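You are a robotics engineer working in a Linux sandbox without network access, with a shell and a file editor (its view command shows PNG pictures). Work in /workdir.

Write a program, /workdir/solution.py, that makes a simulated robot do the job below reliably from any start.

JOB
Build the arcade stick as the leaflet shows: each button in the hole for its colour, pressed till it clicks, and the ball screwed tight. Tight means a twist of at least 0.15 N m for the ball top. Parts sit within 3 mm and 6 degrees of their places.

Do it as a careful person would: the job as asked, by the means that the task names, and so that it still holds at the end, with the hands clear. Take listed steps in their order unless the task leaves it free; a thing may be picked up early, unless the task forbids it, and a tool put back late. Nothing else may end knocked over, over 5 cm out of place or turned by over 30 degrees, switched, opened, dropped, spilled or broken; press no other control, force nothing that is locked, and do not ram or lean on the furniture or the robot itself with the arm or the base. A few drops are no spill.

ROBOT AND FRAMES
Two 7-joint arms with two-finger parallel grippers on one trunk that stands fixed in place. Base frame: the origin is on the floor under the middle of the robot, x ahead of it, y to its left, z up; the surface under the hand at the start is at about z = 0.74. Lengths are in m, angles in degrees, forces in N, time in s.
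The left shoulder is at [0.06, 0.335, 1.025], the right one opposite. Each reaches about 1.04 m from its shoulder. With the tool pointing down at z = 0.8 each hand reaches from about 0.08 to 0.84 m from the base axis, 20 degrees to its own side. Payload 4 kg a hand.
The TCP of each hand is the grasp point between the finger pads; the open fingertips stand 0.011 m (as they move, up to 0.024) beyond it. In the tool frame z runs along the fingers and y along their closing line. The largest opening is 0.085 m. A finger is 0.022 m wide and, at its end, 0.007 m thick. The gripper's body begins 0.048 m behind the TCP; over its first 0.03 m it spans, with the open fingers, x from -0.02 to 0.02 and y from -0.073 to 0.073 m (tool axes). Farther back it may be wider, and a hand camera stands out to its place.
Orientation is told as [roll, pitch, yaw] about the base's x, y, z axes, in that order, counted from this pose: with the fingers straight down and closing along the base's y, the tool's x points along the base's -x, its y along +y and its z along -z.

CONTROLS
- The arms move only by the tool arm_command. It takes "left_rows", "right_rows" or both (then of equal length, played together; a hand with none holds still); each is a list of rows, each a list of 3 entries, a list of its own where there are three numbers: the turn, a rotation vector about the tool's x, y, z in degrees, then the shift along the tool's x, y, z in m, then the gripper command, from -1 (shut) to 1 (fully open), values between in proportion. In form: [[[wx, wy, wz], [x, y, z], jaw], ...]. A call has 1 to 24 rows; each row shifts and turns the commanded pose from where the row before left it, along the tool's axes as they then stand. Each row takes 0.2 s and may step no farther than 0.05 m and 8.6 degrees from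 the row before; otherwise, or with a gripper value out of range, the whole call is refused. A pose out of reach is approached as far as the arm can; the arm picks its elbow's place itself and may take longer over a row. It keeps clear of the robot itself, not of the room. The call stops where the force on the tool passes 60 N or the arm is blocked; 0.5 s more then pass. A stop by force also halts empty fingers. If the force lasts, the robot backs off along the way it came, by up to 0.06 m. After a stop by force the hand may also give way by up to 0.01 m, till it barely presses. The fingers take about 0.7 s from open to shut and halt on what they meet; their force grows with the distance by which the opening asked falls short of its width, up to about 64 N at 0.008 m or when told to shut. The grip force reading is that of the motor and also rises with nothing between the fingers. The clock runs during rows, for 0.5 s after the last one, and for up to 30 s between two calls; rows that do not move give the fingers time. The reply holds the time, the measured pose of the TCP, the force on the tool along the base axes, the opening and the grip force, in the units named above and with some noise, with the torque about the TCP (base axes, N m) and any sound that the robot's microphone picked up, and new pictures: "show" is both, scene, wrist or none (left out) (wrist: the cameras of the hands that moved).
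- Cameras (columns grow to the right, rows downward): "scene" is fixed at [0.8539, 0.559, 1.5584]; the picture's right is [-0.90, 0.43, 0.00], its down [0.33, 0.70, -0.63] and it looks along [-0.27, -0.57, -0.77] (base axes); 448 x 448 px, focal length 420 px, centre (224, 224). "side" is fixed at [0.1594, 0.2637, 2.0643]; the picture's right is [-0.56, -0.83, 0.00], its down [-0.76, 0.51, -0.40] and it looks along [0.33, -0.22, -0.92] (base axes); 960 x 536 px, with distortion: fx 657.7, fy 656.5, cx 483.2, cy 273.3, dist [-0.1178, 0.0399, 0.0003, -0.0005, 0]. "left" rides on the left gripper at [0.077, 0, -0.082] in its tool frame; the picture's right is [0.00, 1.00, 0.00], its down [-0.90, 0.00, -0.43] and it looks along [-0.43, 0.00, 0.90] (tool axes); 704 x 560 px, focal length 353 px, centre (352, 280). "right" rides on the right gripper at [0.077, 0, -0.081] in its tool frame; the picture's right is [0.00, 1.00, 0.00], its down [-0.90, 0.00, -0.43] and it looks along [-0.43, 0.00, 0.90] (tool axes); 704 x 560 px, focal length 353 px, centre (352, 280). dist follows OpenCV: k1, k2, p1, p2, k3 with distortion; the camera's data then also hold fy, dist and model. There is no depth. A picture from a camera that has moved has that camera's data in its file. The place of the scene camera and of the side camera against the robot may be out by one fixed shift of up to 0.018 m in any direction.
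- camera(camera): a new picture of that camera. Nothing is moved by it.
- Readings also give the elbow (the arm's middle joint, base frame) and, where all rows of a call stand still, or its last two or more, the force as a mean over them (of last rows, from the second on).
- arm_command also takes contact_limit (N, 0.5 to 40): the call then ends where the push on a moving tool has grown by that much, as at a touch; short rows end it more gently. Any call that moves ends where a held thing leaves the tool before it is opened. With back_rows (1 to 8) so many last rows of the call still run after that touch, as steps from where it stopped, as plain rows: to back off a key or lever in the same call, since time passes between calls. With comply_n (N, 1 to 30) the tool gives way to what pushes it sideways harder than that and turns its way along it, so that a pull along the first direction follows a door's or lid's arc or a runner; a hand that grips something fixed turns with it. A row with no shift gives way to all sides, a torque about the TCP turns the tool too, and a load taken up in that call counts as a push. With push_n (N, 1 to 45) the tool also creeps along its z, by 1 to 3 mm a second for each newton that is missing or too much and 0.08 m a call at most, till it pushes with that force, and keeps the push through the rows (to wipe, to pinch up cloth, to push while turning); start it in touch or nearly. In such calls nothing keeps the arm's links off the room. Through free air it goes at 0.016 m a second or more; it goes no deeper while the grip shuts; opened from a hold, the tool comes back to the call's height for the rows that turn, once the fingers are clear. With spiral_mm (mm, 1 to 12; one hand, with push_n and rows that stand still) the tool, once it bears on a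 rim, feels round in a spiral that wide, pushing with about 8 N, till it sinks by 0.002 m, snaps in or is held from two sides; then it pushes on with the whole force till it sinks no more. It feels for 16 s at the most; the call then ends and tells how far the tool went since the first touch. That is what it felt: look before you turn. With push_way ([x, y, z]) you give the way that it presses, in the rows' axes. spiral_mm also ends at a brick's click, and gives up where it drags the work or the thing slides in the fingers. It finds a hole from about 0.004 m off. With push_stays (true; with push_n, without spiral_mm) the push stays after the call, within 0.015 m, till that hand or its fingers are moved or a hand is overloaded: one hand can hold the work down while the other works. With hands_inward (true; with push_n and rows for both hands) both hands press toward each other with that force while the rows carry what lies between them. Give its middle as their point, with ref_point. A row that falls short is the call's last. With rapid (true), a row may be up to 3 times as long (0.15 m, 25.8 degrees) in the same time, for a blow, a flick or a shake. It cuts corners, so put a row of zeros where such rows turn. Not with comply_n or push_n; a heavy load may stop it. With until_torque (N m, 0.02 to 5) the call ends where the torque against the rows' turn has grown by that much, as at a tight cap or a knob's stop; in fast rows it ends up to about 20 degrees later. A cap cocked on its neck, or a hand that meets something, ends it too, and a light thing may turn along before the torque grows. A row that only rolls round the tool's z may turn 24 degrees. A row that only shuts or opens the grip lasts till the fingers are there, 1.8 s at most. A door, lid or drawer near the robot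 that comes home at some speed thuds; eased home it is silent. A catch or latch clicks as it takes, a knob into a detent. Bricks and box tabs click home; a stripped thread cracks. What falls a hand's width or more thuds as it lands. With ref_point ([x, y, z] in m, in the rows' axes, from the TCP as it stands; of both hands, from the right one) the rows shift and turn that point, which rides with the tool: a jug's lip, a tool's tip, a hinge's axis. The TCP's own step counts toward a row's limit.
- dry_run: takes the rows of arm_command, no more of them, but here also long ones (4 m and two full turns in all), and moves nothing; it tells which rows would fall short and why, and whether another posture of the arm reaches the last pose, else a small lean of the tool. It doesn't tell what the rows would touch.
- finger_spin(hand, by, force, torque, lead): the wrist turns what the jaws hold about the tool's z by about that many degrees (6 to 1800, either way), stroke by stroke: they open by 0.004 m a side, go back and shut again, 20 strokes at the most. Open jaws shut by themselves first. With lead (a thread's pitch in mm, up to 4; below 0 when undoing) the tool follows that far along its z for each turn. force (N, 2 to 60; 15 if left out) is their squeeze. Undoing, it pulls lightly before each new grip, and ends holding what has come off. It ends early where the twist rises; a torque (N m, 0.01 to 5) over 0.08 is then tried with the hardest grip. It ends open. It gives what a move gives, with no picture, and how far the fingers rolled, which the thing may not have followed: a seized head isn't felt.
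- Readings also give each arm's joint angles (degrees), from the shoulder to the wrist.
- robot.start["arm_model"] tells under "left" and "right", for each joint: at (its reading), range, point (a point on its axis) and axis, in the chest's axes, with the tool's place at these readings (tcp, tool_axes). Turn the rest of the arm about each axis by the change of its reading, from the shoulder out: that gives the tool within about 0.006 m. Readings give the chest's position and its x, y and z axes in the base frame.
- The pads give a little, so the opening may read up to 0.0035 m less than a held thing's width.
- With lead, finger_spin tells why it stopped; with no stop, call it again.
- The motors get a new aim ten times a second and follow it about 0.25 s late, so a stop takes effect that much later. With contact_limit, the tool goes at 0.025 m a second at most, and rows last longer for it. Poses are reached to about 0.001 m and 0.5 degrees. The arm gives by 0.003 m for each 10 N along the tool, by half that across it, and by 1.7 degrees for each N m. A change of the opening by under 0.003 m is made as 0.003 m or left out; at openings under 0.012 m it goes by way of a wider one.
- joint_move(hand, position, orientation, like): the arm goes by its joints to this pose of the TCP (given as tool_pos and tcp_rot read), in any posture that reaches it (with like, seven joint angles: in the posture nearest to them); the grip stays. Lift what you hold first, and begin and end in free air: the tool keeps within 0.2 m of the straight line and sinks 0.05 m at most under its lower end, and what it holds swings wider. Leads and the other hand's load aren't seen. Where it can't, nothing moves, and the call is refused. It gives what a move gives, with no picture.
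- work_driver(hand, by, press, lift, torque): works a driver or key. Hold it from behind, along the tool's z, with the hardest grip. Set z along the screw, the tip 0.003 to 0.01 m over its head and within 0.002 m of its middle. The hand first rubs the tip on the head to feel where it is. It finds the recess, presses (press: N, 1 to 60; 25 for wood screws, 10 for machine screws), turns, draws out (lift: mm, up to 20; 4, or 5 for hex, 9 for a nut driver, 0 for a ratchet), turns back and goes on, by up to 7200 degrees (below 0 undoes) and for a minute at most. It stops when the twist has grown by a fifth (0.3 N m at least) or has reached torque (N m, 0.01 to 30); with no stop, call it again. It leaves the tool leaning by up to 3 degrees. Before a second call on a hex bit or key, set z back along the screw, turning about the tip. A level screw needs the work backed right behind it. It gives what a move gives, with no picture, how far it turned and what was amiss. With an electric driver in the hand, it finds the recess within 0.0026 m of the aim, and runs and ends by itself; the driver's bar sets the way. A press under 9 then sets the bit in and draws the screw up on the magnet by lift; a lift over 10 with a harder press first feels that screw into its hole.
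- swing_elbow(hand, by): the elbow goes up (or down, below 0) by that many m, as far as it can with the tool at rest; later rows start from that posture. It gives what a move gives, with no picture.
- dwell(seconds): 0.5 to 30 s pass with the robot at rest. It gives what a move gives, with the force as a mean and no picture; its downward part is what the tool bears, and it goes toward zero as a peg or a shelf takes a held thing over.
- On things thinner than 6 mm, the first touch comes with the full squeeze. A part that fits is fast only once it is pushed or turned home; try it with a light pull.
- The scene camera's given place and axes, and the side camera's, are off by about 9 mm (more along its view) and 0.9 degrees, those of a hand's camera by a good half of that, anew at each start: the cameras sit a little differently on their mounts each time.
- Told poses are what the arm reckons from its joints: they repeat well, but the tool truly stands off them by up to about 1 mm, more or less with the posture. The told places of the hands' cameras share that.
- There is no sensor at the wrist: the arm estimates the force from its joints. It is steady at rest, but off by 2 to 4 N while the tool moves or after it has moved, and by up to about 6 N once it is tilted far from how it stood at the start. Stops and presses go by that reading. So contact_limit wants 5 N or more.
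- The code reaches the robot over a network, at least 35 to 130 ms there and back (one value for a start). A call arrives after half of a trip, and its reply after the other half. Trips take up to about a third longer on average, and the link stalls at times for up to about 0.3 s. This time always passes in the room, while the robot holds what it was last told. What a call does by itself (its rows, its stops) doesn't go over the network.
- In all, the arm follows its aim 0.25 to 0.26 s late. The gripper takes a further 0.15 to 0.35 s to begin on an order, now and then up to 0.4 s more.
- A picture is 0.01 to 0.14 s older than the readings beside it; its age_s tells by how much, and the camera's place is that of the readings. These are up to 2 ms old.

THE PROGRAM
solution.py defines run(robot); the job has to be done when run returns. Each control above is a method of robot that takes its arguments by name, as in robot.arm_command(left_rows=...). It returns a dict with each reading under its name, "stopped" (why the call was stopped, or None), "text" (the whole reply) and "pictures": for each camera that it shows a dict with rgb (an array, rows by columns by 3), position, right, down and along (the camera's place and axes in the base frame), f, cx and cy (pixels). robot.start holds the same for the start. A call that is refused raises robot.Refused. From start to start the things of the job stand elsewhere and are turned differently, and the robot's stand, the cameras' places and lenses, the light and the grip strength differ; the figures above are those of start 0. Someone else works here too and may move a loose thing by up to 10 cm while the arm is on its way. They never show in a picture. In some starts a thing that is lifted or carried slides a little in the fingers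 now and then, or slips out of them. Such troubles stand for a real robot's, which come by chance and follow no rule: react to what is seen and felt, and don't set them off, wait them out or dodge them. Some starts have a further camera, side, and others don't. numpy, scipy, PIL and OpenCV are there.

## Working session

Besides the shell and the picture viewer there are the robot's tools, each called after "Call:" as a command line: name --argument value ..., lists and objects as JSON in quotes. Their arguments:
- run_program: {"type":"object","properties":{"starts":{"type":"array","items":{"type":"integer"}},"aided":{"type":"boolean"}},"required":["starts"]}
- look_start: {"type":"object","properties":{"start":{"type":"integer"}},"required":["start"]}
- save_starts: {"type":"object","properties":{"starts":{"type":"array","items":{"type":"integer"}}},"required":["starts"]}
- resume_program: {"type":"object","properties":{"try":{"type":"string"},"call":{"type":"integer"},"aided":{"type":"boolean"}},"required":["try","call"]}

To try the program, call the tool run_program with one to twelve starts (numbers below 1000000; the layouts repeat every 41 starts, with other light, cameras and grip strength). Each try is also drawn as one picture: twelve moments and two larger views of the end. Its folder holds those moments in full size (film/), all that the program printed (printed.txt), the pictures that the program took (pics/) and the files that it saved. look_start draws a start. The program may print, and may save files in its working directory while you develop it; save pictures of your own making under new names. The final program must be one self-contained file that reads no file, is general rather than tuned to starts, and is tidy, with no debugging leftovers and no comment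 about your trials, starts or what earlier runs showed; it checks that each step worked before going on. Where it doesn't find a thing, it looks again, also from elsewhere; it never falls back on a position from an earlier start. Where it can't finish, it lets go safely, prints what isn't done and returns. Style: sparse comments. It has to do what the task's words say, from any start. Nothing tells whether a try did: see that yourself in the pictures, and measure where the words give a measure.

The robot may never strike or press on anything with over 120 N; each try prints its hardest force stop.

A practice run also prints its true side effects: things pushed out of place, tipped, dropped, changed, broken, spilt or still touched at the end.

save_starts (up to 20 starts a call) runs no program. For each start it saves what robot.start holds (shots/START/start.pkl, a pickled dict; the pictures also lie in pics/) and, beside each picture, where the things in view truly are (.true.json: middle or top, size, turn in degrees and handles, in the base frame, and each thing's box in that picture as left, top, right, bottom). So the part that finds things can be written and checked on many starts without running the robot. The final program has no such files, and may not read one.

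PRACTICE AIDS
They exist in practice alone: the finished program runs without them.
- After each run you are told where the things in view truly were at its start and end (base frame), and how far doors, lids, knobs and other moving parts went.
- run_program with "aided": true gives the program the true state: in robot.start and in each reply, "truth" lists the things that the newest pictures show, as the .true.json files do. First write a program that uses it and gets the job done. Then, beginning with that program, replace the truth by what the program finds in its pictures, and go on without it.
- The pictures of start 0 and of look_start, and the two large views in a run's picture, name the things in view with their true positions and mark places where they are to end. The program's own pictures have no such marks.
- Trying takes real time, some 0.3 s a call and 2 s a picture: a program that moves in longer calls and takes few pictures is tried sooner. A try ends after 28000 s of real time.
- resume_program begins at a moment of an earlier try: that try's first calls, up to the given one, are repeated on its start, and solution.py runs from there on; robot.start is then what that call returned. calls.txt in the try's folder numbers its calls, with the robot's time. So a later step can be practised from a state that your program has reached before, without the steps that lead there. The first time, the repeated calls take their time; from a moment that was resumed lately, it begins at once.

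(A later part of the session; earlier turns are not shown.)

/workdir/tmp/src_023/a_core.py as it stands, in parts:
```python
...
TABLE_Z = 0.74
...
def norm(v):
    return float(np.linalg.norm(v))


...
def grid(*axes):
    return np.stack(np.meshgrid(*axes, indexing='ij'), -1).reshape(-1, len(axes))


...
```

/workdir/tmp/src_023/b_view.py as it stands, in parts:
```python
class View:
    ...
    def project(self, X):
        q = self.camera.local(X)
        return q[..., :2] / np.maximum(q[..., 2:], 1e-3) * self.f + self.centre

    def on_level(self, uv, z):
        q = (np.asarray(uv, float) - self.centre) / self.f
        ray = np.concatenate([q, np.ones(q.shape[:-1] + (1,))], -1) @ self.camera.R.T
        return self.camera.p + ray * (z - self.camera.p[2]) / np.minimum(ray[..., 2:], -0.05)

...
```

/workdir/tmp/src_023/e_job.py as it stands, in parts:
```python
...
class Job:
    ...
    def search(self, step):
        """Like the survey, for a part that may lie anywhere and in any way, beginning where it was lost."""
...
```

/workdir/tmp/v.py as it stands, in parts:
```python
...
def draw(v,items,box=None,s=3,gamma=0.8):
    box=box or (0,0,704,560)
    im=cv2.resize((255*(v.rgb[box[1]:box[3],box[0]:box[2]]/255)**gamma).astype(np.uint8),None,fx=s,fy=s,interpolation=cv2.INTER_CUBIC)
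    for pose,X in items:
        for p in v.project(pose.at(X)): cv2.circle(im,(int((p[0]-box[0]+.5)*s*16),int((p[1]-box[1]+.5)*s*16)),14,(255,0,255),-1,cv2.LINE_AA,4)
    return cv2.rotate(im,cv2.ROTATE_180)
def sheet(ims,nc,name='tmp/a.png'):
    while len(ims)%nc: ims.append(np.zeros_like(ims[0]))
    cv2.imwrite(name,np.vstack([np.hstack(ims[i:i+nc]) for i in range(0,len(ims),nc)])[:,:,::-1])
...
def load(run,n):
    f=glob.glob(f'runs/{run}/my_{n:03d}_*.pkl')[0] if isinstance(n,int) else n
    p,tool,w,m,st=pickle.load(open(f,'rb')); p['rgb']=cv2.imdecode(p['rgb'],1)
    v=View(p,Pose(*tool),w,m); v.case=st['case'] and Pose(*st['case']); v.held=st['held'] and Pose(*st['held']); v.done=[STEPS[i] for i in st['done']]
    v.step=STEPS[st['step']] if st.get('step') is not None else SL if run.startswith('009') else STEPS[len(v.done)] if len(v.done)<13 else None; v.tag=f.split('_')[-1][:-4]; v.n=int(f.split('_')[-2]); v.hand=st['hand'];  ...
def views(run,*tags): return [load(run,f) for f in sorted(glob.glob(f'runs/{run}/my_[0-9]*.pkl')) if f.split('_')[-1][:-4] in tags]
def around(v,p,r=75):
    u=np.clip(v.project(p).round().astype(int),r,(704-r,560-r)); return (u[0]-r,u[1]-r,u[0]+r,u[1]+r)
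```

```bash
cd /workdir && python - <<'E'
import pickle,glob,numpy as np
for s in range(41):
    try: l=pickle.load(open(f'shots/{s}/start.pkl','rb'))
    except Exception as e: print(s,'none'); continue
    print(s,*[f"| {np.round(l[h+'_tool_pos'],2)} {np.round(l[h+'_tcp_rot']).astype(int)} {np.round(l[h+'_joint angles']).astype(int)}" for h in('left','right')])
print([ (j['range']) for j in l['arm_model']['left']['joints']] if 'joints' in l['arm_model']['left'] else l['arm_model']['left'])
E
grep -h -c 'out of reach' runs/02*/my_calls.txt | tr '\n' ' '
```

```text
0 | [0.52 0.16 1.03] [0 0 0] [ -2  31 -38  75  19  80 144] | [ 0.4  -0.22  1.1 ] [0 0 0] [-38  19 -75  88  18  87 142]
1 | [0.45 0.11 1.07] [0 0 0] [ 11  21 -27  79   9  83 142] | [ 0.41 -0.21  1.09] [0 0 0] [-33  21 -73  89  20  85 140]
2 | [0.51 0.18 1.02] [0 0 0] [  2  27 -26  79  12  76 151] | [ 0.46 -0.29  1.06] [0 0 0] [-36  23 -60  88  20  81 154]
3 | [0.37 0.05 1.06] [0 0 0] [ 38  16  -5  85   2  80 137] | [ 0.45 -0.31  1.04] [0 0 0] [-48  38 -89  93  38  87 137]
4 | [0.49 0.23 1.02] [0 0 0] [-27  37 -72  85  35  83 135] | [ 0.51 -0.19  1.01] [0 0 0] [-12  32 -50  82  24  77 142]
5 | [0.48 0.25 1.  ] [0 0 0] [-32  38 -74  91  37  80 134] | [ 0.48 -0.26  1.06] [0 0 0] [-35  34 -78  83  34  89 139]
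6 | [0.48 0.25 1.07] [0 0 0] [ -5  18 -21  82   6  82 164] | [ 0.49 -0.23  1.05] [0 0 0] [-26  33 -66  82  30  85 140]
7 | [0.53 0.13 1.  ] [0 0 0] [  2  34 -37  75  20  77 141] | [ 0.45 -0.31  1.05] [0 0 0] [-48  37 -89  92  37  88 138]
8 | [0.52 0.15 1.01] [0 0 0] [  2  31 -32  77  16  77 146] | [ 0.42 -0.18  1.07] [0 0 0] [-13  17 -47  89  12  80 145]
9 | [0.43 0.17 1.11] [0 0 0] [  1  14 -31  81   7  87 149] | [ 0.5  -0.22  1.06] [0 0 0] [-23  32 -64  80  28  86 141]
10 | [0.5  0.21 1.05] [0 0 0] [ -4  23 -27  80  10  80 156] | [ 0.48 -0.24  1.03] [0 0 0] [-30  33 -69  86  31  82 140]
11 | [0.44 0.13 1.1 ] [0 0 0] [  3  20 -37  77  12  87 141] | [ 0.47 -0.27  1.05] [0 0 0] [-36  33 -75  86  32  85 141]
12 | [0.43 0.16 1.07] [0 0 0] [ -8  19 -46  86  14  81 141] | [ 0.5  -0.21  1.02] [0 0 0] [-19  31 -55  84  26  78 142]
13 | [0.44 0.13 1.1 ] [0 0 0] [  7  19 -31  76  10  87 143] | [ 0.5  -0.22  1.01] [0 0 0] [-19  30 -53  86  24  77 145]
14 | [0.52 0.14 1.02] [0 0 0] [  0  32 -38  74  20  80 143] | [ 0.5  -0.21  1.03] [0 0 0] [-19  31 -56  82  26  80 143]
15 | [0.54 0.08 1.01] [0 0 0] [ 14  36 -27  67  15  81 142] | [ 0.47 -0.34  1.06] [0 0 0] [-48  33 -80  87  33  87 148]
16 | [0.45 0.1  1.09] [0 0 0] [ 14  21 -25  74   8  87 142] | [ 0.48 -0.26  1.03] [0 0 0] [-33  33 -71  87  31  82 141]
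17 | [0.52 0.17 1.02] [0 0 0] [ -4  30 -40  78  19  79 145] | [ 0.43 -0.17  1.07] [0 0 0] [-11  17 -46  88  13  80 144]
18 | [0.43 0.16 1.11] [0 0 0] [ -2  16 -36  80   9  87 147] | [ 0.5  -0.32  1.07] [0 0 0] [-37  30 -65  79  27  88 154]
19 | [0.45 0.1  1.04] [0 0 0] [ 12  23 -29  81  11  79 139] | [ 0.46 -0.29  1.07] [0 0 0] [-43  33 -83  86  33  89 142]
20 | [0.44 0.13 1.04] [0 0 0] [  6  21 -32  86  11  77 141] | [ 0.48 -0.25  1.04] [0 0 0] [-32  33 -72  85  32  84 140]
21 | [0.45 0.1  1.06] [0 0 0] [ 14  22 -25  79   9  81 142] | [ 0.41 -0.21  1.09] [0 0 0] [-33  21 -73  88  20  86 140]
22 | [0.48 0.25 1.02] [0 0 0] [ -6  20 -23  89   8  73 162] | [ 0.49 -0.23  1.06] [0 0 0] [-26  32 -68  80  30  87 140]
23 | [0.53 0.11 1.01] [0 0 0] [  6  34 -33  72  18  79 142] | [ 0.4  -0.22  1.09] [0 0 0] [-38  20 -75  90  19  85 142]
24 | [0.43 0.16 1.07] [0 0 0] [ -9  20 -49  85  15  82 140] | [ 0.48 -0.26  1.08] [0 0 0] [-32  30 -70  81  28  88 144]
25 | [0.49 0.23 1.  ] [0 0 0] [-12  26 -38  88  16  72 152] | [ 0.47 -0.26  1.06] [0 0 0] [-20  20 -41  84  13  81 159]
26 | [0.45 0.08 1.06] [0 0 0] [ 20  23 -20  77   8  82 141] | [ 0.46 -0.29  1.1 ] [0 0 0] [-42  28 -77  81  27  92 148]
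27 | [0.43 0.16 1.07] [0 0 0] [-13  22 -55  85  18  82 137] | [ 0.43 -0.17  1.08] [0 0 0] [-10  17 -45  84  12  83 144]
28 | [0.33 0.55 1.08] [0 0 0] [ -31    5   10   95   -1   80 -139] | [ 0.47 -0.28  1.05] [0 0 0] [-32  24 -59  87  21  81 152]
29 | [0.51 0.18 1.04] [0 0 0] [ -5  28 -38  77  17  80 147] | [ 0.49 -0.24  1.02] [0 0 0] [-26  30 -60  87  27  78 144]
30 | [0.45 0.09 1.09] [0 0 0] [ 19  22 -20  73   7  87 142] | [ 0.45 -0.31  1.06] [0 0 0] [-47  36 -88  90  36  89 139]
31 | [0.44 0.15 1.05] [0 0 0] [  3  18 -32  86   9  78 145] | [ 0.46 -0.29  1.09] [0 0 0] [-43  30 -80  83  30  91 145]
32 | [0.44 0.14 1.1 ] [0 0 0] [ -2  20 -42  77  13  88 141] | [ 0.44 -0.32  1.07] [0 0 0] [-51  35 -90  90  35  90 141]
33 | [0.44 0.12 1.1 ] [0 0 0] [  8  20 -30  75  10  88 143] | [ 0.47 -0.27  1.02] [0 0 0] [-37  36 -78  90  36  83 137]
34 | [0.51 0.18 1.01] [0 0 0] [-16  38 -62  81  33  81 134] | [ 0.52 -0.35  1.  ] [0 0 0] [-40  39 -69  84  37  82 150]
35 | [0.43 0.15 1.06] [0 0 0] [-15  24 -60  85  21  83 134] | [ 0.47 -0.27  1.01] [0 0 0] [-27  25 -51  93  20  72 152]
36 | [0.5 0.2 1. ] [0 0 0] [ -8  27 -38  85  17  74 149] | [ 0.48 -0.25  1.03] [0 0 0] [-31  33 -70  87  31  82 140]
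37 | [0.52 0.15 1.03] [0 0 0] [ -2  32 -39  74  20  81 143] | [ 0.43 -0.17  1.09] [0 0 0] [ -9  17 -45  83  12  84 144]
38 | [0.49 0.24 1.  ] [0 0 0] [-10  23 -32  89  13  71 156] | [ 0.44 -0.14  1.1 ] [0 0 0] [  4  18 -32  78   9  87 145]
39 | [0.44 0.12 1.09] [0 0 0] [  7  20 -32  78  10  86 142] | [ 0.42 -0.19  1.09] [0 0 0] [-23  19 -61  86  17  84 142]
40 none
{'at': [6.87, 19.78, -31.57, 77.53, 10.3, 85.56, 142.3], 'range': [[-175.0, 175.0], [-126.0, 126.0], [-175.0, 175.0], [2.0, 145.0], [-175.0, 175.0], [-117.0, 117.0], [-175.0, 175.0]], 'point': [[0.06, 0.33, -0.1284], [0.0606, 0.3353, 0.0], [0.1321, 0.3332, 0.198], [0.199, 0.3196, 0.3971], [0.3596, 0.1875, 0.3819], [0.4431, 0.1228, 0.3735], [0.4429, 0.1229, 0.2061]], 'axis': [[0.0, 0.0, -1.0], [0.1196, 0.9928, 0.0], [0.336, -0.0405, 0.941], [0.5909, 0.787, -0.1771], [0.7887, -0.6098, -0.0784], [0.6117, 0.7911, 0.0011], [-0.0001, 0.0014, -1.0]], 'slides': [False, False, False, False, False, False, False], 'tcp': [0.4429, 0.1231, 0.064], 'tool_axes': [[-1.0, 0.0002, 0.0001], [0.0002, 1.0, 0.0014], [-0.0001, 0.0014, -1.0]]}
0 6 1 8 4 2 2 1 2 3 2 1 2 3 2 7 9 9 6 4 5 65 2 8 3 5 10 
```

```bash
cd /workdir && python - <<'E'
import glob,re,numpy as np
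Q=[]
for f in sorted(glob.glob('runs/02[123]_*/my_calls.txt')):
    if 'start28' in f: continue
    for l in open(f):
        m=re.findall(r'\[([^\[\]]*)\]',l)
        q=[x for x in m if x.count(',')==6 and "'" not in x]
        Q.append([l.split()[2]=='l']+list(map(float,q[0].split(','))))
        if re.search('passed its limit|blocked|short by 0.0[1-9]|short by 0.[1-9]',l): print(f[5:16],l.split(' e [')[0],np.round(Q[-1][1:]).astype(int),l[l.find("['"):][:170].strip())
Q=np.array(Q)
for h in (1,0):
    print(np.percentile(Q[Q[:,0]==h,1:],[0,1,50,99,100],axis=0).round())
E
```

```text
023_start23 81 173.7 l [0.6202, 0.4159, 0.8377] [-0.1, -1.2, 90.3] [ -3  46   9  78  -6  57 103] ['stops so far: 1, the hardest at 76 N', 'stopped in row 2 (left hand): the force on the tool passed its limit at 76 N (the readings are from after the stop); the command
023_start23 111 250.7 l [0.6924, 0.4191, 0.8339] [-3.2, -1.0, 92.5] [-4 53  8 62 -7 62 99] ['stops so far: 2, the hardest at 76 N', 'stopped in row 2 (left hand): the force on the tool passed its limit at 72 N (the readings are from after the stop); the command
023_start23 153 366.4 l [0.2704, 0.2004, 0.9138] [-7.3, -15.4, -13.8] [ 28  -7   1 145  -8  26 175] ['left hand out of reach, approached as far as the arm can: row 4 (row 4: joint 4, 7 at its end (1 is at the shoulder); short by 0.035 m and 6.0 degrees)', 'stops so far:
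023_start23 154 367.2 l [0.2703, 0.2002, 0.9149] [-7.3, -15.3, -13.8] [ 27  -8   1 145  -8  26 175] ['left hand out of reach, approached as far as the arm can: row 1 (row 1: joint 4, 7 at its end (1 is at the shoulder); short by 0.035 m and 6.0 degrees)', 'stops so far:
023_start23 199 458.6 r [0.5221, 0.243, 0.9091] [13.5, 7.9, -86.1] [58 56 13 45 -7 65 43] ['stops so far: 3, the hardest at 76 N', 'stopped in row 8 (left hand): the arm was blocked (hand on the other arm); the commanded pose is now the measured one']
023_start23 228 523.9 r [0.5198, 0.3219, 0.9127] [16.7, 13.4, -85.3] [58 63  6 30 -1 66 37] ['the right wrist leant on something, up to 15 N', 'stops so far: 4, the hardest at 76 N', 'stopped in row 9 (right hand): the force on the tool passed its limit at 60 N
023_start27 214 496.9 r [0.4408, -0.2311, 0.8929] [2.3, 43.3, -45.9] [-29  50 -39  88  -5  77 130] ['the right upper arm leant on something, up to 53 N', 'hardest press of base, trunk or arm so far: 51 N', 'stops so far: 1', 'stopped in row 11 (right hand): the arm was
023_start27 248 565.3 r [0.4413, -0.2258, 0.8945] [2.5, 44.7, -45.8] [-25  49 -32  87 -11  78 135] ['the right upper arm leant on something, up to 74 N', 'hardest press of base, trunk or arm so far: 73 N', 'stops so far: 2', 'stopped in row 11 (right hand): the arm was
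023_start30 209 535.5 l [0.6735, 0.4194, 0.8378] [-0.6, -1.0, 91.0] [  1  53  19  64 -16  65 107] ['stops so far: 1, the hardest at 78 N', 'stopped in row 2 (left hand): the force on the tool passed its limit at 78 N (the readings are from after the stop); the command
023_start30 526 1154.2 l [0.5141, -0.2835, 0.9068] [-20.1, 8.0, 72.4] [54 56 -7 47 15 58 44] ['stops so far: 2, the hardest at 78 N', 'stopped in row 7 (right hand): the arm was blocked (hand on the other arm); the commanded pose is now the measured one']
023_start30 551 1183.8 l [0.5448, -0.283, 0.9168] [-8.4, 15.8, 107.2] [ 55  62  13  29 -10  71  22] ['stops so far: 3, the hardest at 78 N', 'stopped in row 1 (right hand): the arm was blocked (hand on the other arm); the commanded pose is now the measured one']
023_start30 553 1191.2 r [0.7239, 0.0092, 1.0203] [0.5, -14.4, 6.7] [ 29  66 -21   2  26  99 159] ['right hand out of reach, approached as far as the arm can: row 11 (row 11: joint 4 at its end (1 is at the shoulder); short by 0.025 m and 3.0 degrees)', 'stops so far:
023_start33 539 1086.0 r [0.6617, 0.2851, 0.8849] [6.3, -37.9, 3.8] [  65   90  132   31 -110   76  145] ['right hand out of reach, approached as far as the arm can: row 1 (row 1: the arm would meet the other arm; short by 0.021 m and 1.0 degrees)']
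023_start33 540 1086.8 r [0.6617, 0.2851, 0.8849] [6.3, -37.9, 3.8] [  65   90  132   31 -110   76  145] ['right hand out of reach, approached as far as the arm can: row 1 (row 1: the arm would meet the other arm; short by 0.022 m and 2.0 degrees)']
023_start33 556 1105.8 r [0.6612, 0.2857, 0.8853] [7.7, -37.4, 1.9] [  65   90  136   31 -114   77  144] ['right hand out of reach, approached as far as the arm can: row 1 (row 1: the arm would meet the other arm; short by 0.021 m and 1.0 degrees)']
023_start33 557 1106.7 r [0.6613, 0.2856, 0.8852] [7.7, -37.4, 1.9] [  65   90  136   31 -114   77  144] ['right hand out of reach, approached as far as the arm can: row 1 (row 1: the arm would meet the other arm; short by 0.022 m and 3.0 degrees)']
[[ -58.   -8.  -56.    1.  -66.  -90. -114.]
 [ -21.   13.  -32.   16.  -33.  -87.   -5.]
 [  16.   53.  -13.   62.   15.   66.  146.]
 [  52.   72.   64.  128.  126.   93.  161.]
 [  80.   90.   82.  145.  158.  106.  175.]]
[[ -42.   10.  -56.    2. -129.  -15.   -1.]
 [ -25.   12.  -38.   21.  -46.   16.   16.]
 [  26.   56.  -12.   53.   11.   68.  151.]
 [  72.   80.   43.  134.   63.   95.  162.]
 [  95.   90.  136.  140.  102.  110.  176.]]
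```

```bash
cd /workdir && for s in 22 23 24; do echo "=== $s"; sed -n '/DROP white/,/FAILED\|STEP orange/p' runs/023_start$s/my_log.txt | grep -v -E '^ look [0-9]+ inspect|calib|^  seen|^STEP' | cut -c1-210 | head -42; done
```

```text
=== 22
DROP white small button in hole 9 [0.5681 0.3399 0.8826] [' thud']
TROUBLE dropped on purpose
 look 9 search
  found (0.569,0.233,0.798)63:0.87 (0.720,0.211,0.797)65:1.04 (0.597,0.494,0.755)131:1.06 (0.704,0.196,0.812)74:1.07
  examined [] 0.69
  examined [(array([0.54, 0.24, 0.79]), 57, 82)] 1.10
  examined [(array([0.73, 0.19, 0.8 ]), 59, -103)] 0.87
 look 19 bare
  plan 28.34 tilt 32 yaw 77.10 w 26.79 (array([0.39, 0.38, 0.78]), 7, 20)
 look 20 pre
  near [-1.33  0.06 -0.40] 0.74
TROUBLE it is no longer where it was
 look 21 search
  found (0.731,0.210,0.797)66:1.04 (0.533,0.238,0.797)63:0.97 (0.595,0.494,0.755)132:1.03 (0.704,0.196,0.811)74:1.10
  examined [(array([0.54, 0.24, 0.79]), 61, 81)] 0.77
  examined [(array([0.7 , 0.21, 0.79]), 67, 80)] 0.92
  examined [(array([0.75, 0.2 , 0.79]), 79, 81)] 0.78
 look 31 search
  found (0.536,0.230,0.805)177:0.96 (0.616,0.233,0.795)63:0.97 (0.552,0.237,0.799)61:0.88 (0.674,0.576,0.754)130:0.99
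  examined [] 0.54
  examined [(array([0.54, 0.24, 0.79]), 60, 83)] 1.00
  examined [(array([0.67, 0.55, 0.76]), 80, 90)] 0.83
 look 41 bare
  plan 131.08 tilt 0 yaw 89.56 w 26.79 (array([0.38, 0.37, 0.77]), 84, 4)
 look 42 pre
  near [-0.05  5.12 -2.30] 0.59
TROUBLE it is no longer where it was
 look 43 search
  found (0.533,0.238,0.799)60:0.93 (0.730,0.210,0.797)66:1.12 (0.599,0.495,0.754)131:1.11 (0.525,0.226,0.801)40:0.92 (0.708,0.195,0.811)75:1.06
 look 44 search
  found (0.540,0.248,0.802)62:1.02 (0.581,0.240,0.798)61:0.89 (0.538,0.229,0.803)177:0.90 (0.739,0.211,0.799)59:0.87 (0.572,0.224,0.804)178:0.94 (0.623,0.233,0.795)63:0.98
 look 45 search
  found (0.797,0.159,0.800)32:1.31 (0.763,0.223,0.801)30:0.94 (0.912,0.183,0.756)83:1.07 (0.785,0.194,0.797)65:1.02 (0.672,0.019,0.805)130:0.88 (0.676,0.053,0.797)61:0.97
  examined [(array([0.8 , 0.19, 0.8 ]), 71, -165)] 0.77
 look 49 bare
  plan 152.44 tilt 20 yaw 14.58 w 26.78 (array([0.38, 0.37, 0.78]), 83, 32)
 look 50 pre
  near [-3.56  1.86 -0.27] 0.75
 look 51 pre
  near [ 2.31 -1.66  0.24] 0.69
TROUBLE it is no longer where it was
 look 52 search
=== 23
DROP white small button in hole 9 [0.5541 0.1785 0.8824] []
TROUBLE dropped on purpose
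 look 9 search
  found (0.787,0.055,0.801)37:1.40 (0.773,0.178,0.801)29:0.87 (0.775,0.135,0.800)37:1.40 (0.596,0.396,0.752)134:1.05 (0.667,0.395,0.751)131:1.25 (0.538,0.121,0.797)64:0.94
  examined [(array([0.54, 0.12, 0.8 ]), 60, 98)] 0.87
 look 13 bare
  plan 23.40 tilt -44 yaw 98.18 w 26.48 (array([0.37, 0.14, 0.78]), 0, 16)
 look 14 pre
  near [-9.81  3.30 -0.34] 0.71
TROUBLE it is no longer where it was
 look 15 search
  found (0.789,0.053,0.799)41:1.22 (0.772,0.178,0.801)29:0.94 (0.775,0.140,0.800)39:1.28 (0.601,0.396,0.752)133:1.12 (0.782,0.083,0.800)39:0.96 (0.537,0.121,0.798)62:0.85
  examined [(array([0.77, 0.16, 0.79]), 63, 101)] 0.81
  examined [(array([0.62, 0.42, 0.76]), 84, 90)] 0.77
 look 22 bare
  plan 41.41 tilt 0 yaw 89.92 w 26.79 (array([0.38, 0.16, 0.77]), 84, 0)
 look 23 pre
  near [-3.88 -2.74  0.51] 0.78
TROUBLE the left arm was stopped: stopped in row 2 (left hand): the force on the tool passed its limit at 76 N (the readings are from after the stop); the commanded pose is now the measured one
 look 24 search
  found (0.787,0.053,0.800)37:1.24 (0.784,0.124,0.800)36:1.19 (0.771,0.167,0.801)31:0.86 (0.598,0.395,0.754)134:1.08 (0.504,0.116,0.798)64:1.06 (0.669,0.394,0.753)132:1.29
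  examined [(array([0.5 , 0.1 , 0.79]), 60, 9)] 0.89
  examined [(array([0.68, 0.42, 0.76]), 82, 93)] 0.78
 look 31 bare
  plan 41.39 tilt 0 yaw 92.62 w 26.80 (array([0.38, 0.16, 0.77]), 86, 4)
 look 32 pre
  near [-0.98  0.17 -1.49] 0.77
TROUBLE the left arm was stopped: stopped in row 2 (left hand): the force on the tool passed its limit at 72 N (the readings are from after the stop); the commanded pose is now the measured one
 look 33 search
  found (0.788,0.053,0.800)37:1.36 (0.773,0.178,0.801)29:0.90 (0.776,0.135,0.800)38:1.40 (0.542,0.121,0.797)62:1.03 (0.690,0.394,0.754)133:1.14 (0.618,0.393,0.756)130:0.91
  examined [(array([0.79, 0.06, 0.81]), 121, 179)] 0.75
 look 37 bare
  plan 44.39 tilt 16 yaw -1.20 w 26.80 (array([0.39, 0.16, 0.77]), 85, 20)
 look 38 pre
  near [8.21 6.81 0.49] 0.83
 look 39 pre
  near [-5.11  2.97 -0.18] 0.85
  both [ 3.59  9.91 -0.28] [0.7969 0.0701 0.8095] 0.33
  grip 0.00 43.60 [-0.7, -0.4, -0.1]
 look 40 search
  found (0.507,0.117,0.798)60:1.16 (0.534,0.107,0.801)178:1.10 (0.235,0.162,0.758)85:1.16 (0.565,0.098,0.811)83:0.87 (0.238,0.088,0.752)83:1.00
TROUBLE the left arm fell short
=== 24
DROP white small button in hole 9 [0.6986 0.2380 0.8830] []
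TROUBLE dropped on purpose
 look 9 search
  found (0.823,0.051,0.753)132:1.11 (0.833,0.109,0.754)128:0.98 (0.779,0.113,0.806)129:1.06 (0.967,0.295,0.754)83:0.98 (0.594,0.152,0.798)61:0.96
  examined [] 0.70
  examined [] 0.73
  examined [] 0.68
  examined [(array([0.85, 0.11, 0.76]), 68, 1)] 0.78
 look 22 bare
  plan 43.97 tilt 24 yaw 0.97 w 26.80 (array([0.44, 0.16, 0.77]), 84, 8)
 look 23 pre
  near [-1.50 -8.51  1.18] 0.67
TROUBLE it is no longer where it was
 look 24 search
  found (0.824,0.049,0.753)132:1.12 (0.780,0.110,0.806)129:1.10 (0.834,0.106,0.752)129:1.01 (0.595,0.151,0.798)61:0.99 (0.806,0.133,0.753)124:0.86
  examined [(array([0.85, 0.1 , 0.76]), 69, -2)] 0.78
 look 28 bare
  plan 52.28 tilt -24 yaw 168.20 w 28.13 (array([0.44, 0.16, 0.77]), 84, 8)
 look 29 pre
  near [ 7.57 -7.01 -0.35] 0.65
TROUBLE it is no longer where it was
 look 30 search
  found (0.823,0.050,0.753)131:1.18 (0.780,0.112,0.805)128:1.01 (0.833,0.109,0.753)128:0.98 (0.594,0.151,0.798)58:1.04 (0.736,0.148,0.803)178:1.01
  examined [(array([0.75, 0.17, 0.79]), 74, 101)] 0.76
  examined [(array([0.85, 0.11, 0.76]), 68, 1)] 0.76
 look 37 bare
  plan 68.89 tilt 24 yaw 0.84 w 26.80 (array([0.44, 0.16, 0.77]), 84, 8)
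 look 38 pre
  near [ 0.08 -7.45  0.24] 0.73
TROUBLE it is no longer where it was
 look 39 search
  found (0.823,0.051,0.753)133:1.15 (0.779,0.113,0.805)129:1.02 (0.833,0.109,0.753)128:1.01 (0.594,0.151,0.798)59:1.08 (0.773,0.146,0.797)56:0.93 (0.736,0.148,0.803)177:1.05
  examined [(array([0.77, 0.15, 0.8 ]), 56, 3)] 0.78
 look 43 bare
  plan 56.92 tilt -8 yaw 163.14 w 29.74 (array([0.45, 0.18, 0.78]), 17, 56)
 look 44 pre
  near [11.03  5.07  0.25] 0.59
TROUBLE it is no longer where it was
 look 49 search
  found (0.786,0.074,0.801)28:1.13 (0.780,0.054,0.800)34:0.95 (0.757,0.096,0.811)84:0.98 (0.755,0.257,0.759)8:1.20
  examined [(array([0.75, 0.25, 0.76]), 0, -5)] 1.23
  examined [(array([0.78, 0.09, 0.8 ]), 63, 3)] 0.79
```

View /workdir/runs/023_start23/film.png

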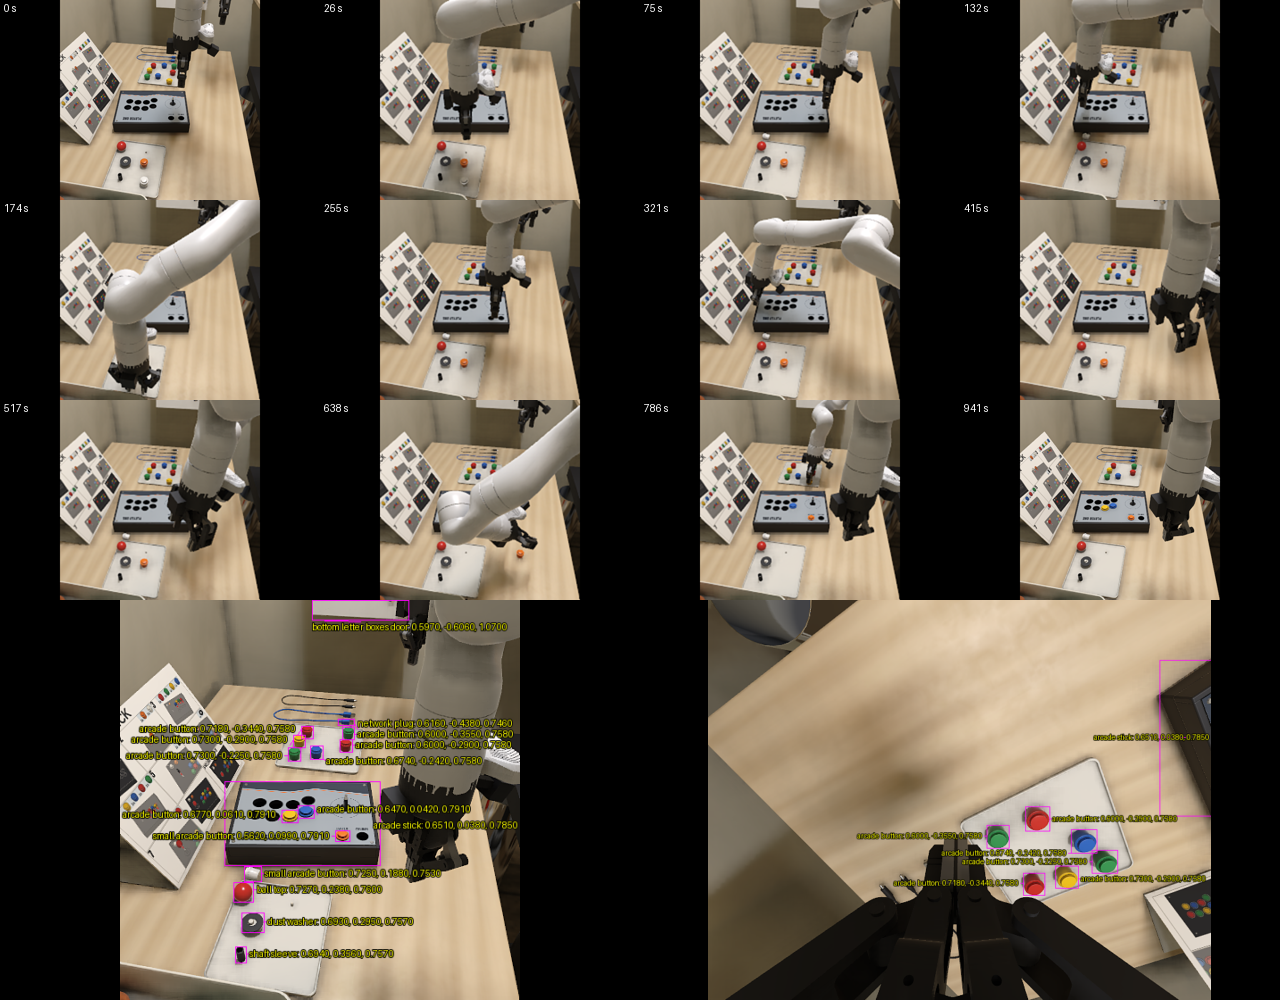

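```bash
cd /workdir && cat > tmp/t21.py <<'E'
exec(open('tmp/v.py').read())
import re
T={22:(0.346,0.174),23:(0.725,0.188),24:(0.758,0.264),25:(0.657,0.378),26:(0.796,0.177),27:(0.387,-0.164),30:(0.606,0.241),33:(0.637,0.322)}
for s in range(22,34):
    step=None; out={}; last=0
    for l in open(f'runs/023_start{s}/my_log.txt'):
        if l.startswith('STEP'): step=' '.join(l.split()[1:3])
        if l.startswith(' look'): last=int(l.split()[1])
        if 'examined' in l:
            m=re.search(r'array\(\[([^\]]*)\]\), (\d+)',l); sc=float(l.split()[-1])
            if m:
                p=np.array([float(x) for x in m.group(1).split(',')])
                true=step.startswith('white') and s in T and norm(p[:2]-T[s])<0.03
                if step.startswith('white') and s in T and not true: out.setdefault('false',[]).append(sc)
                else: out.setdefault(step,[]).append(f"{last}:{p[0]:.2f},{p[1]:.2f}/{m.group(2)}={sc}")
    if 'false' in out: out['false']=sorted(out['false'])[-3:]
    print(s,'; '.join(k+' '+' '.join(map(str,v[:5])) for k,v in out.items()))
E
python tmp/t21.py
```

```text
22 false 0.92 1.0 1.1; red ball 105:0.64,0.25/0=1.46 118:0.64,0.25/0=1.53 131:0.64,0.25/0=1.55 145:0.45,0.07/0=1.8
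23 false 0.81 0.87 0.89; orange small 70:0.71,0.33/132=1.52 77:0.38,0.16/81=1.38 84:0.44,0.22/0=1.39; blue button 97:0.63,-0.02/0=1.45; yellow button 110:0.65,-0.13/180=1.65 117:0.44,-0.16/84=1.42 124:0.38,-0.22/0=1.5
24 false 0.79 0.81 0.93; white small 52:0.75,0.25/0=1.23; orange small 74:0.64,0.27/84=1.44 81:0.44,0.16/0=1.39; blue button 94:0.74,-0.21/83=1.26 101:0.44,-0.16/83=1.35 108:0.38,-0.22/0=1.26; yellow button 121:0.65,-0.21/0=1.33
25 false 1.01 1.1 1.2; red ball 112:0.69,0.37/0=1.58 128:0.66,-0.19/0=1.33 143:0.75,-0.24/0=1.39
26 white small 18:0.80,0.17/55=1.0 76:0.80,0.18/84=1.16; false 0.9 0.94 1.07; orange small 109:0.64,-0.01/82=1.32 118:0.38,0.16/82=1.3 125:0.44,0.22/0=1.3; blue button 138:0.75,-0.36/0=1.34; yellow button 151:0.73,-0.12/0=1.42
27 false 1.2 1.25 1.45; white small 59:0.38,-0.16/84=1.42 66:0.38,-0.16/83=1.5; orange small 77:0.68,0.27/83=1.44 84:0.38,0.16/0=1.32; black dust 104:0.67,0.28/0=1.92 110:0.67,0.28/0=1.95 116:0.67,0.28/0=1.95 122:0.67,0.28/0=1.94 128:0.67,0.28/0=1.97
28 white small 16:0.60,-0.07/84=0.89 19:0.84,-0.46/80=0.82 33:0.60,-0.04/67=0.75 36:0.60,-0.04/73=0.83 39:0.60,-0.07/83=0.93; black dust 134:0.74,0.35/0=1.81; red ball 163:0.65,-0.24/0=1.39 169:0.67,-0.11/0=0.92
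29 white small 12:0.78,0.09/86=0.99 18:0.80,0.03/60=0.78 24:0.79,0.13/48=1.06 31:0.75,0.11/0=1.38; orange small 44:0.72,0.37/83=1.44 51:0.41,0.16/82=1.26 58:0.44,0.25/0=1.39; black dust 78:0.74,0.28/0=1.99
30 false 0.93 1.04 1.15; white small 38:0.60,0.25/83=1.29; red ball 127:0.61,0.18/0=1.53 144:0.69,-0.28/0=1.38 163:0.55,-0.29/0=1.45 176:0.55,-0.29/0=1.45
31 white small 12:0.59,0.08/68=1.0 15:0.57,0.09/68=1.03 18:0.57,0.09/69=1.07 24:0.78,-0.01/129=0.78 31:0.59,0.25/75=1.11; blue button 55:0.65,-0.30/0=1.39; black sleeve 68:0.67,0.09/0=1.82
32 white small 12:0.70,0.10/0=1.43; orange small 25:0.70,0.09/82=1.47 32:0.44,0.16/0=1.31; blue button 49:0.64,-0.16/180=1.69 56:0.44,-0.15/83=1.42 63:0.38,-0.22/0=1.39; yellow button 76:0.53,-0.27/0=1.61
33 false 0.93 0.93 1.24; orange small 98:0.74,0.24/90=1.38 105:0.44,0.16/0=1.36; black dust 125:0.70,0.27/0=1.93 131:0.69,0.28/0=1.98 137:0.68,0.28/0=1.96 143:0.68,0.29/0=1.97 149:0.67,0.29/0=1.88
```

```bash
cd /workdir && for s in 27 29 33; do echo "=== $s"; sed -n '/DROP black dust/,$p' runs/023_start$s/my_log.txt | grep -E 'plan|both|grip|TROUBLE|lowered' | cut -c1-110 | head -12; done; cat > tmp/t22.py <<'E'
exec(open('tmp/v.py').read())
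ims=[]
for s,ns,p in ((27,(105,106),(0.674,0.28,0.741)),(33,(126,127),(0.70,0.27,0.745)),(22,(103,104,105),(0.64,0.25,0.757)),(25,(110,111,112),(0.69,0.37,0.76)),(30,(125,126),(0.61,0.18,0.757))):
    for n in ns:
        v=load(f'023_start{s}',n); im=draw(v,[],around(v,np.array(p),80),s=1.5,gamma=0.8)
        cv2.putText(im,f'{s} {n} {v.tag}',(4,16),0,0.5,(255,255,0),1); ims.append(im)
sheet(ims,4)
E
python tmp/t22.py
```

```text
=== 27
TROUBLE dropped on purpose
  plan 3.95 tilt 0 yaw 14.93 w 37.70 1.40
  both [ 0.29 -0.15 -0.20] [0.6675 0.2810 0.7406] 0.99
TROUBLE the fingers met something
  plan 4.20 tilt 0 yaw 39.92 w 37.70 1.40
  both [ 0.15  0.04 -0.02] [0.6673 0.2811 0.7411] 0.96
TROUBLE the fingers met something
  plan 4.45 tilt 0 yaw 64.91 w 37.70 1.40
  both [ 0.22  0.10 -0.31] [0.6672 0.2810 0.7410] 0.98
TROUBLE the fingers met something
  plan 4.70 tilt 0 yaw 89.92 w 37.70 1.40
  both [-0.00  0.09 -0.07] [0.6671 0.2811 0.7412] 0.96
=== 29
TROUBLE dropped on purpose
  plan 10.17 tilt 40 yaw 15.62 w 37.70 0.60
  both [0.41 0.27 0.08] [0.7434 0.2829 0.7444] 0.75
  grip 36.40 21.40 [-2.0, 0.4, 1.9]
  lowered False 22.38 [-3.50  1.00  0.00]
  lowered True 1.95 [-1.80 -0.40 -0.10]
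=== 33
TROUBLE dropped on purpose
  plan 3.95 tilt 0 yaw 14.39 w 37.70 2.62
  both [ 0.02  0.25 -0.03] [0.6979 0.2726 0.7445] 0.98
  grip 31.70 1.20 [-0.3, -2.1, 8.7]
TROUBLE it is not between the fingers
  plan 4.20 tilt 0 yaw 39.83 w 37.70 2.62
  both [ 0.14 -0.14  0.62] [0.6932 0.2776 0.7451] 0.98
TROUBLE the fingers met something
  plan 4.00 tilt 0 yaw 20.01 w 37.70 2.62
  both [-0.03  0.17  0.44] [0.6799 0.2810 0.7448] 1.00
  grip 31.70 1.60 [0.3, -2.0, 8.0]
TROUBLE it is not between the fingers
```

View /workdir/tmp/a.png

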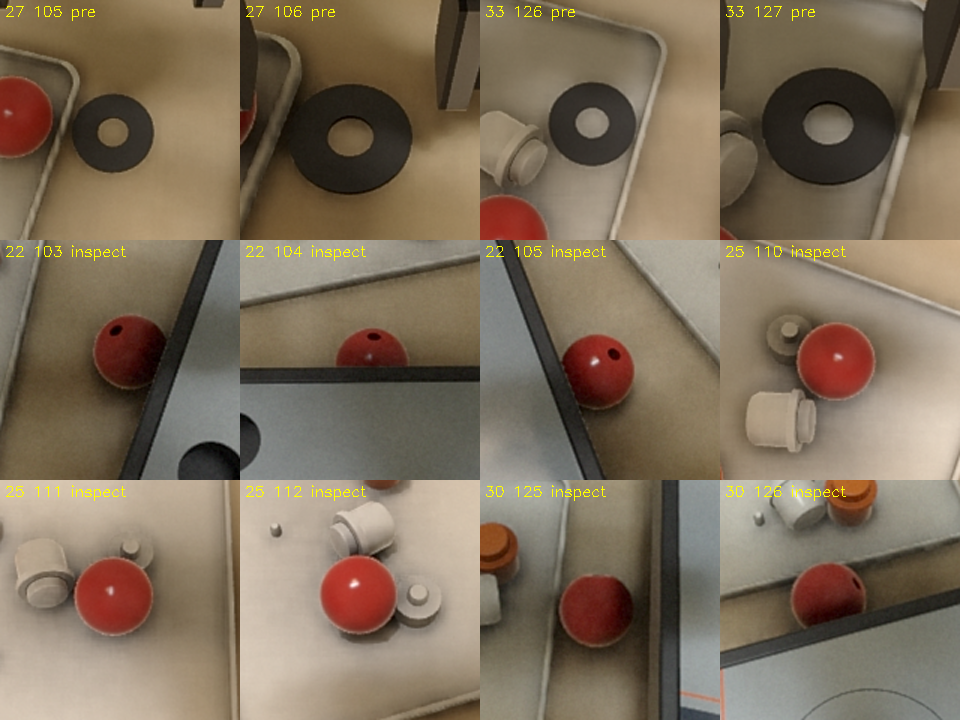

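```bash
cd /workdir && f(){ sed -n "/^ look $2 /,\$p" runs/023_start$1/my_log.txt | grep -v -E '^ look|^  seen|^STEP|track' | cut -c1-130 | head -$3; echo; }; f 24 52 2; f 26 18 4; f 26 76 3; f 30 38 5;  f 31 31 9; f 29 12 12; sed -n '/DROP red/,$p' runs/023_start25/my_log.txt | grep -E 'lowered|  in|held|stroke|TROUB' | cut -c1-120 | head -9; sed -n '/DROP red/,$p' runs/023_start30/my_log.txt | grep -E 'lowered|  in|held|stroke|TROUB' | cut -c1-120 | head -7
```

```text
  examined [(array([0.75, 0.25, 0.76]), 0, -5)] 1.23
  examined [(array([0.78, 0.09, 0.8 ]), 63, 3)] 0.79

  examined [(array([0.8 , 0.17, 0.79]), 55, 107)] 1.00
  examined [(array([0.83, 0.16, 0.79]), 57, -100)] 1.07
  examined [(array([0.91, 0.04, 0.74]), 123, 170)] 0.83
  examined [(array([ 0.86, -0.  ,  0.79]), 46, 10)] 0.94

  examined [(array([0.8 , 0.18, 0.75]), 84, 5)] 1.16
  examined [] 0.69
  found (0.832,0.152,0.800)32:1.23 (0.749,0.154,0.799)59:1.17 (0.828,0.118,0.800)33:0.88 (0.682,-0.013,0.795)70:1.13 (0.638,0.081,

  examined [(array([0.6 , 0.25, 0.76]), 83, 106)] 1.29
  plan 20.13 tilt -36 yaw 106.21 w 26.80 (array([0.37, 0.15, 0.77]), 15, 32)
  near [ 0.23  0.16 -0.76] 1.08
  near [-0.29 -0.13  0.50] 1.20
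  both [0.0271 0.1767 1.0535] [0.6031 0.2476 0.7586] 0.66

  examined [(array([0.59, 0.25, 0.76]), 75, 119)] 1.11
  plan 10.66 tilt -40 yaw 118.94 w 26.80 (array([0.42, 0.19, 0.77]), 3, 32)
  near [ 0.01 -0.17  0.55] 1.01
  near [-0.03 -0.10  0.26] 0.91
  both [ 0.12 -0.38 -0.43] [0.5898 0.2536 0.7591] 0.53
  grip 26.80 31.40 [-0.7, -0.1, -0.5]
  found (0.753,-0.006,0.755)91:0.98 (0.434,0.189,0.764)0:1.36 (0.648,0.044,0.800)62:0.86 (0.459,0.061,0.798)63:1.03 (0.524,0.094,0
  examined [(array([0.44, 0.19, 0.76]), 0, -21)] 1.28
  plan 2.12 tilt 16 yaw -1.16 w 26.80 -15.78

  examined [(array([0.78, 0.09, 0.79]), 86, 179)] 0.99
  examined [] 0.72
  examined [(array([0.8 , 0.03, 0.79]), 60, 6)] 0.78
  examined [] 0.66
  examined [(array([0.79, 0.13, 0.79]), 48, -128)] 1.06
  examined [] 0.72
  found (0.801,0.040,0.804)133:1.22 (0.632,0.098,0.803)178:1.07 (0.795,0.100,0.808)126:1.11 (0.746,0.113,0.815)1:1.35 (0.837,0.077
  examined [(array([0.75, 0.11, 0.82]), 0, 62)] 1.38
  plan 2.61 tilt 16 yaw 47.04 w 26.80 -4.44
  near [-0.10  0.05  0.00] 1.40
  near [ 0.02  0.01 -0.00] 1.32
  both [-0.05  0.08 -0.08] [0.7458 0.1128 0.8152] 0.78

TROUBLE dropped on purpose
  held [-0.01  0.49  0.68] [-0.00 -0.00] 1.56 1.56
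  held [0.06 0.30 0.06] [ 0.00 -0.00] 1.35 1.35
  lowered False 37.59 [ 1.50 -0.90  0.70]
  held [-0.04  0.17 -0.81] [-0.00  0.00] 1.39 1.39
  in lowest 29.00 foot 33.94 [ 4.60 -5.50  6.70]
  strokes 15 0
TROUBLE it is not between the fingers
TROUBLE it is not seen in its place
TROUBLE dropped on purpose
  held [-0.10 -0.36 -0.93] [-0.00 -0.00] 1.19 1.19
  held [-0.12 -0.28 -0.45] [0.00 0.00] 1.35 1.35
  lowered False 35.69 [0.20 0.70 0.30]
  held [-0.05  0.12  0.55] [ 0.00 -0.00] 1.15 1.15
  in lowest 29.00 foot 35.66 [ 2.60 -0.90  7.20]
  held [-0.10 -0.03 -0.03] [0.00 0.00] 1.41 1.41
```

```bash
cd /workdir && cat > tmp/t23.py <<'E'
exec(open('tmp/v.py').read())
def novelty(view, before):
    h,w=view.shape
    pixels = grid(np.arange(h), np.arange(w))[:, ::-1]
    source = before.project(view.on_level(pixels, TABLE_Z + 0.02)).reshape(h, w, 2).astype(np.float32)
    old, new = (cv2.GaussianBlur(np.log(rgb + 25), (0, 0), 1.3) for rgb in
                (cv2.remap(before.rgb, source, None, cv2.INTER_LINEAR, borderMode=cv2.BORDER_REPLICATE), view.rgb))
    shade = cv2.medianBlur(np.clip((new - old) * 100 + 128, 0, 255).astype(np.uint8), 81) / 100 - 1.28
    old = (old + shade).astype(np.float32)
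    near = np.ones((3, 3))
    return np.maximum(new - cv2.dilate(old, near), cv2.erode(old, near) - new).max(2)
ims=[]
for s in (22,23,24,25,26,27,30,33,31):
    run=f'023_start{s}'
    b=views(run,'survey')[0]
    c=[v for v in views(run,'search','survey') if v.n>b.n+3 and v.hand=='left' and norm(v.tool.p-b.tool.p)<0.004]
    if not c: print(s,'none'); continue
    v=c[0]; t=time.time(); d=novelty(v,b); print(s,v.n,norm(v.tool.p-b.tool.p),time.time()-t,np.percentile(d,[50,90,99]))
    im=v.rgb.copy(); im[d>0.05]=im[d>0.05]*0.5+(0,120,0); im[d>0.1]=(255,0,255)
    ims.append(cv2.resize(im[:400].astype(np.uint8),None,fx=.6,fy=.6,interpolation=cv2.INTER_AREA))
sheet(ims[:6],3)
E
python tmp/t23.py
```

```text
22 85 0.0009996379732705716 0.0762031078338623 [0.   0.02 0.07]
23 63 0.0011630581196238946 0.07214641571044922 [0.01 0.04 0.34]
24 68 0.0005673070364425433 0.12215495109558105 [0.   0.01 0.08]
25 92 0.0009960718284145863 0.0742032527923584 [0.   0.04 0.86]
26 102 0.0005681858478450786 0.07329368591308594 [0.   0.02 0.09]
27 70 0.001652929416115975 0.06745529174804688 [0.   0.02 0.25]
30 107 0.00045976159230899026 0.2639017105102539 [0.01 0.14 0.9 ]
33 92 0.0006861949565741009 0.17517757415771484 [0.   0.02 0.13]
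31 62 0.0009538784566520727 0.10953521728515625 [0.   0.03 0.19]
```

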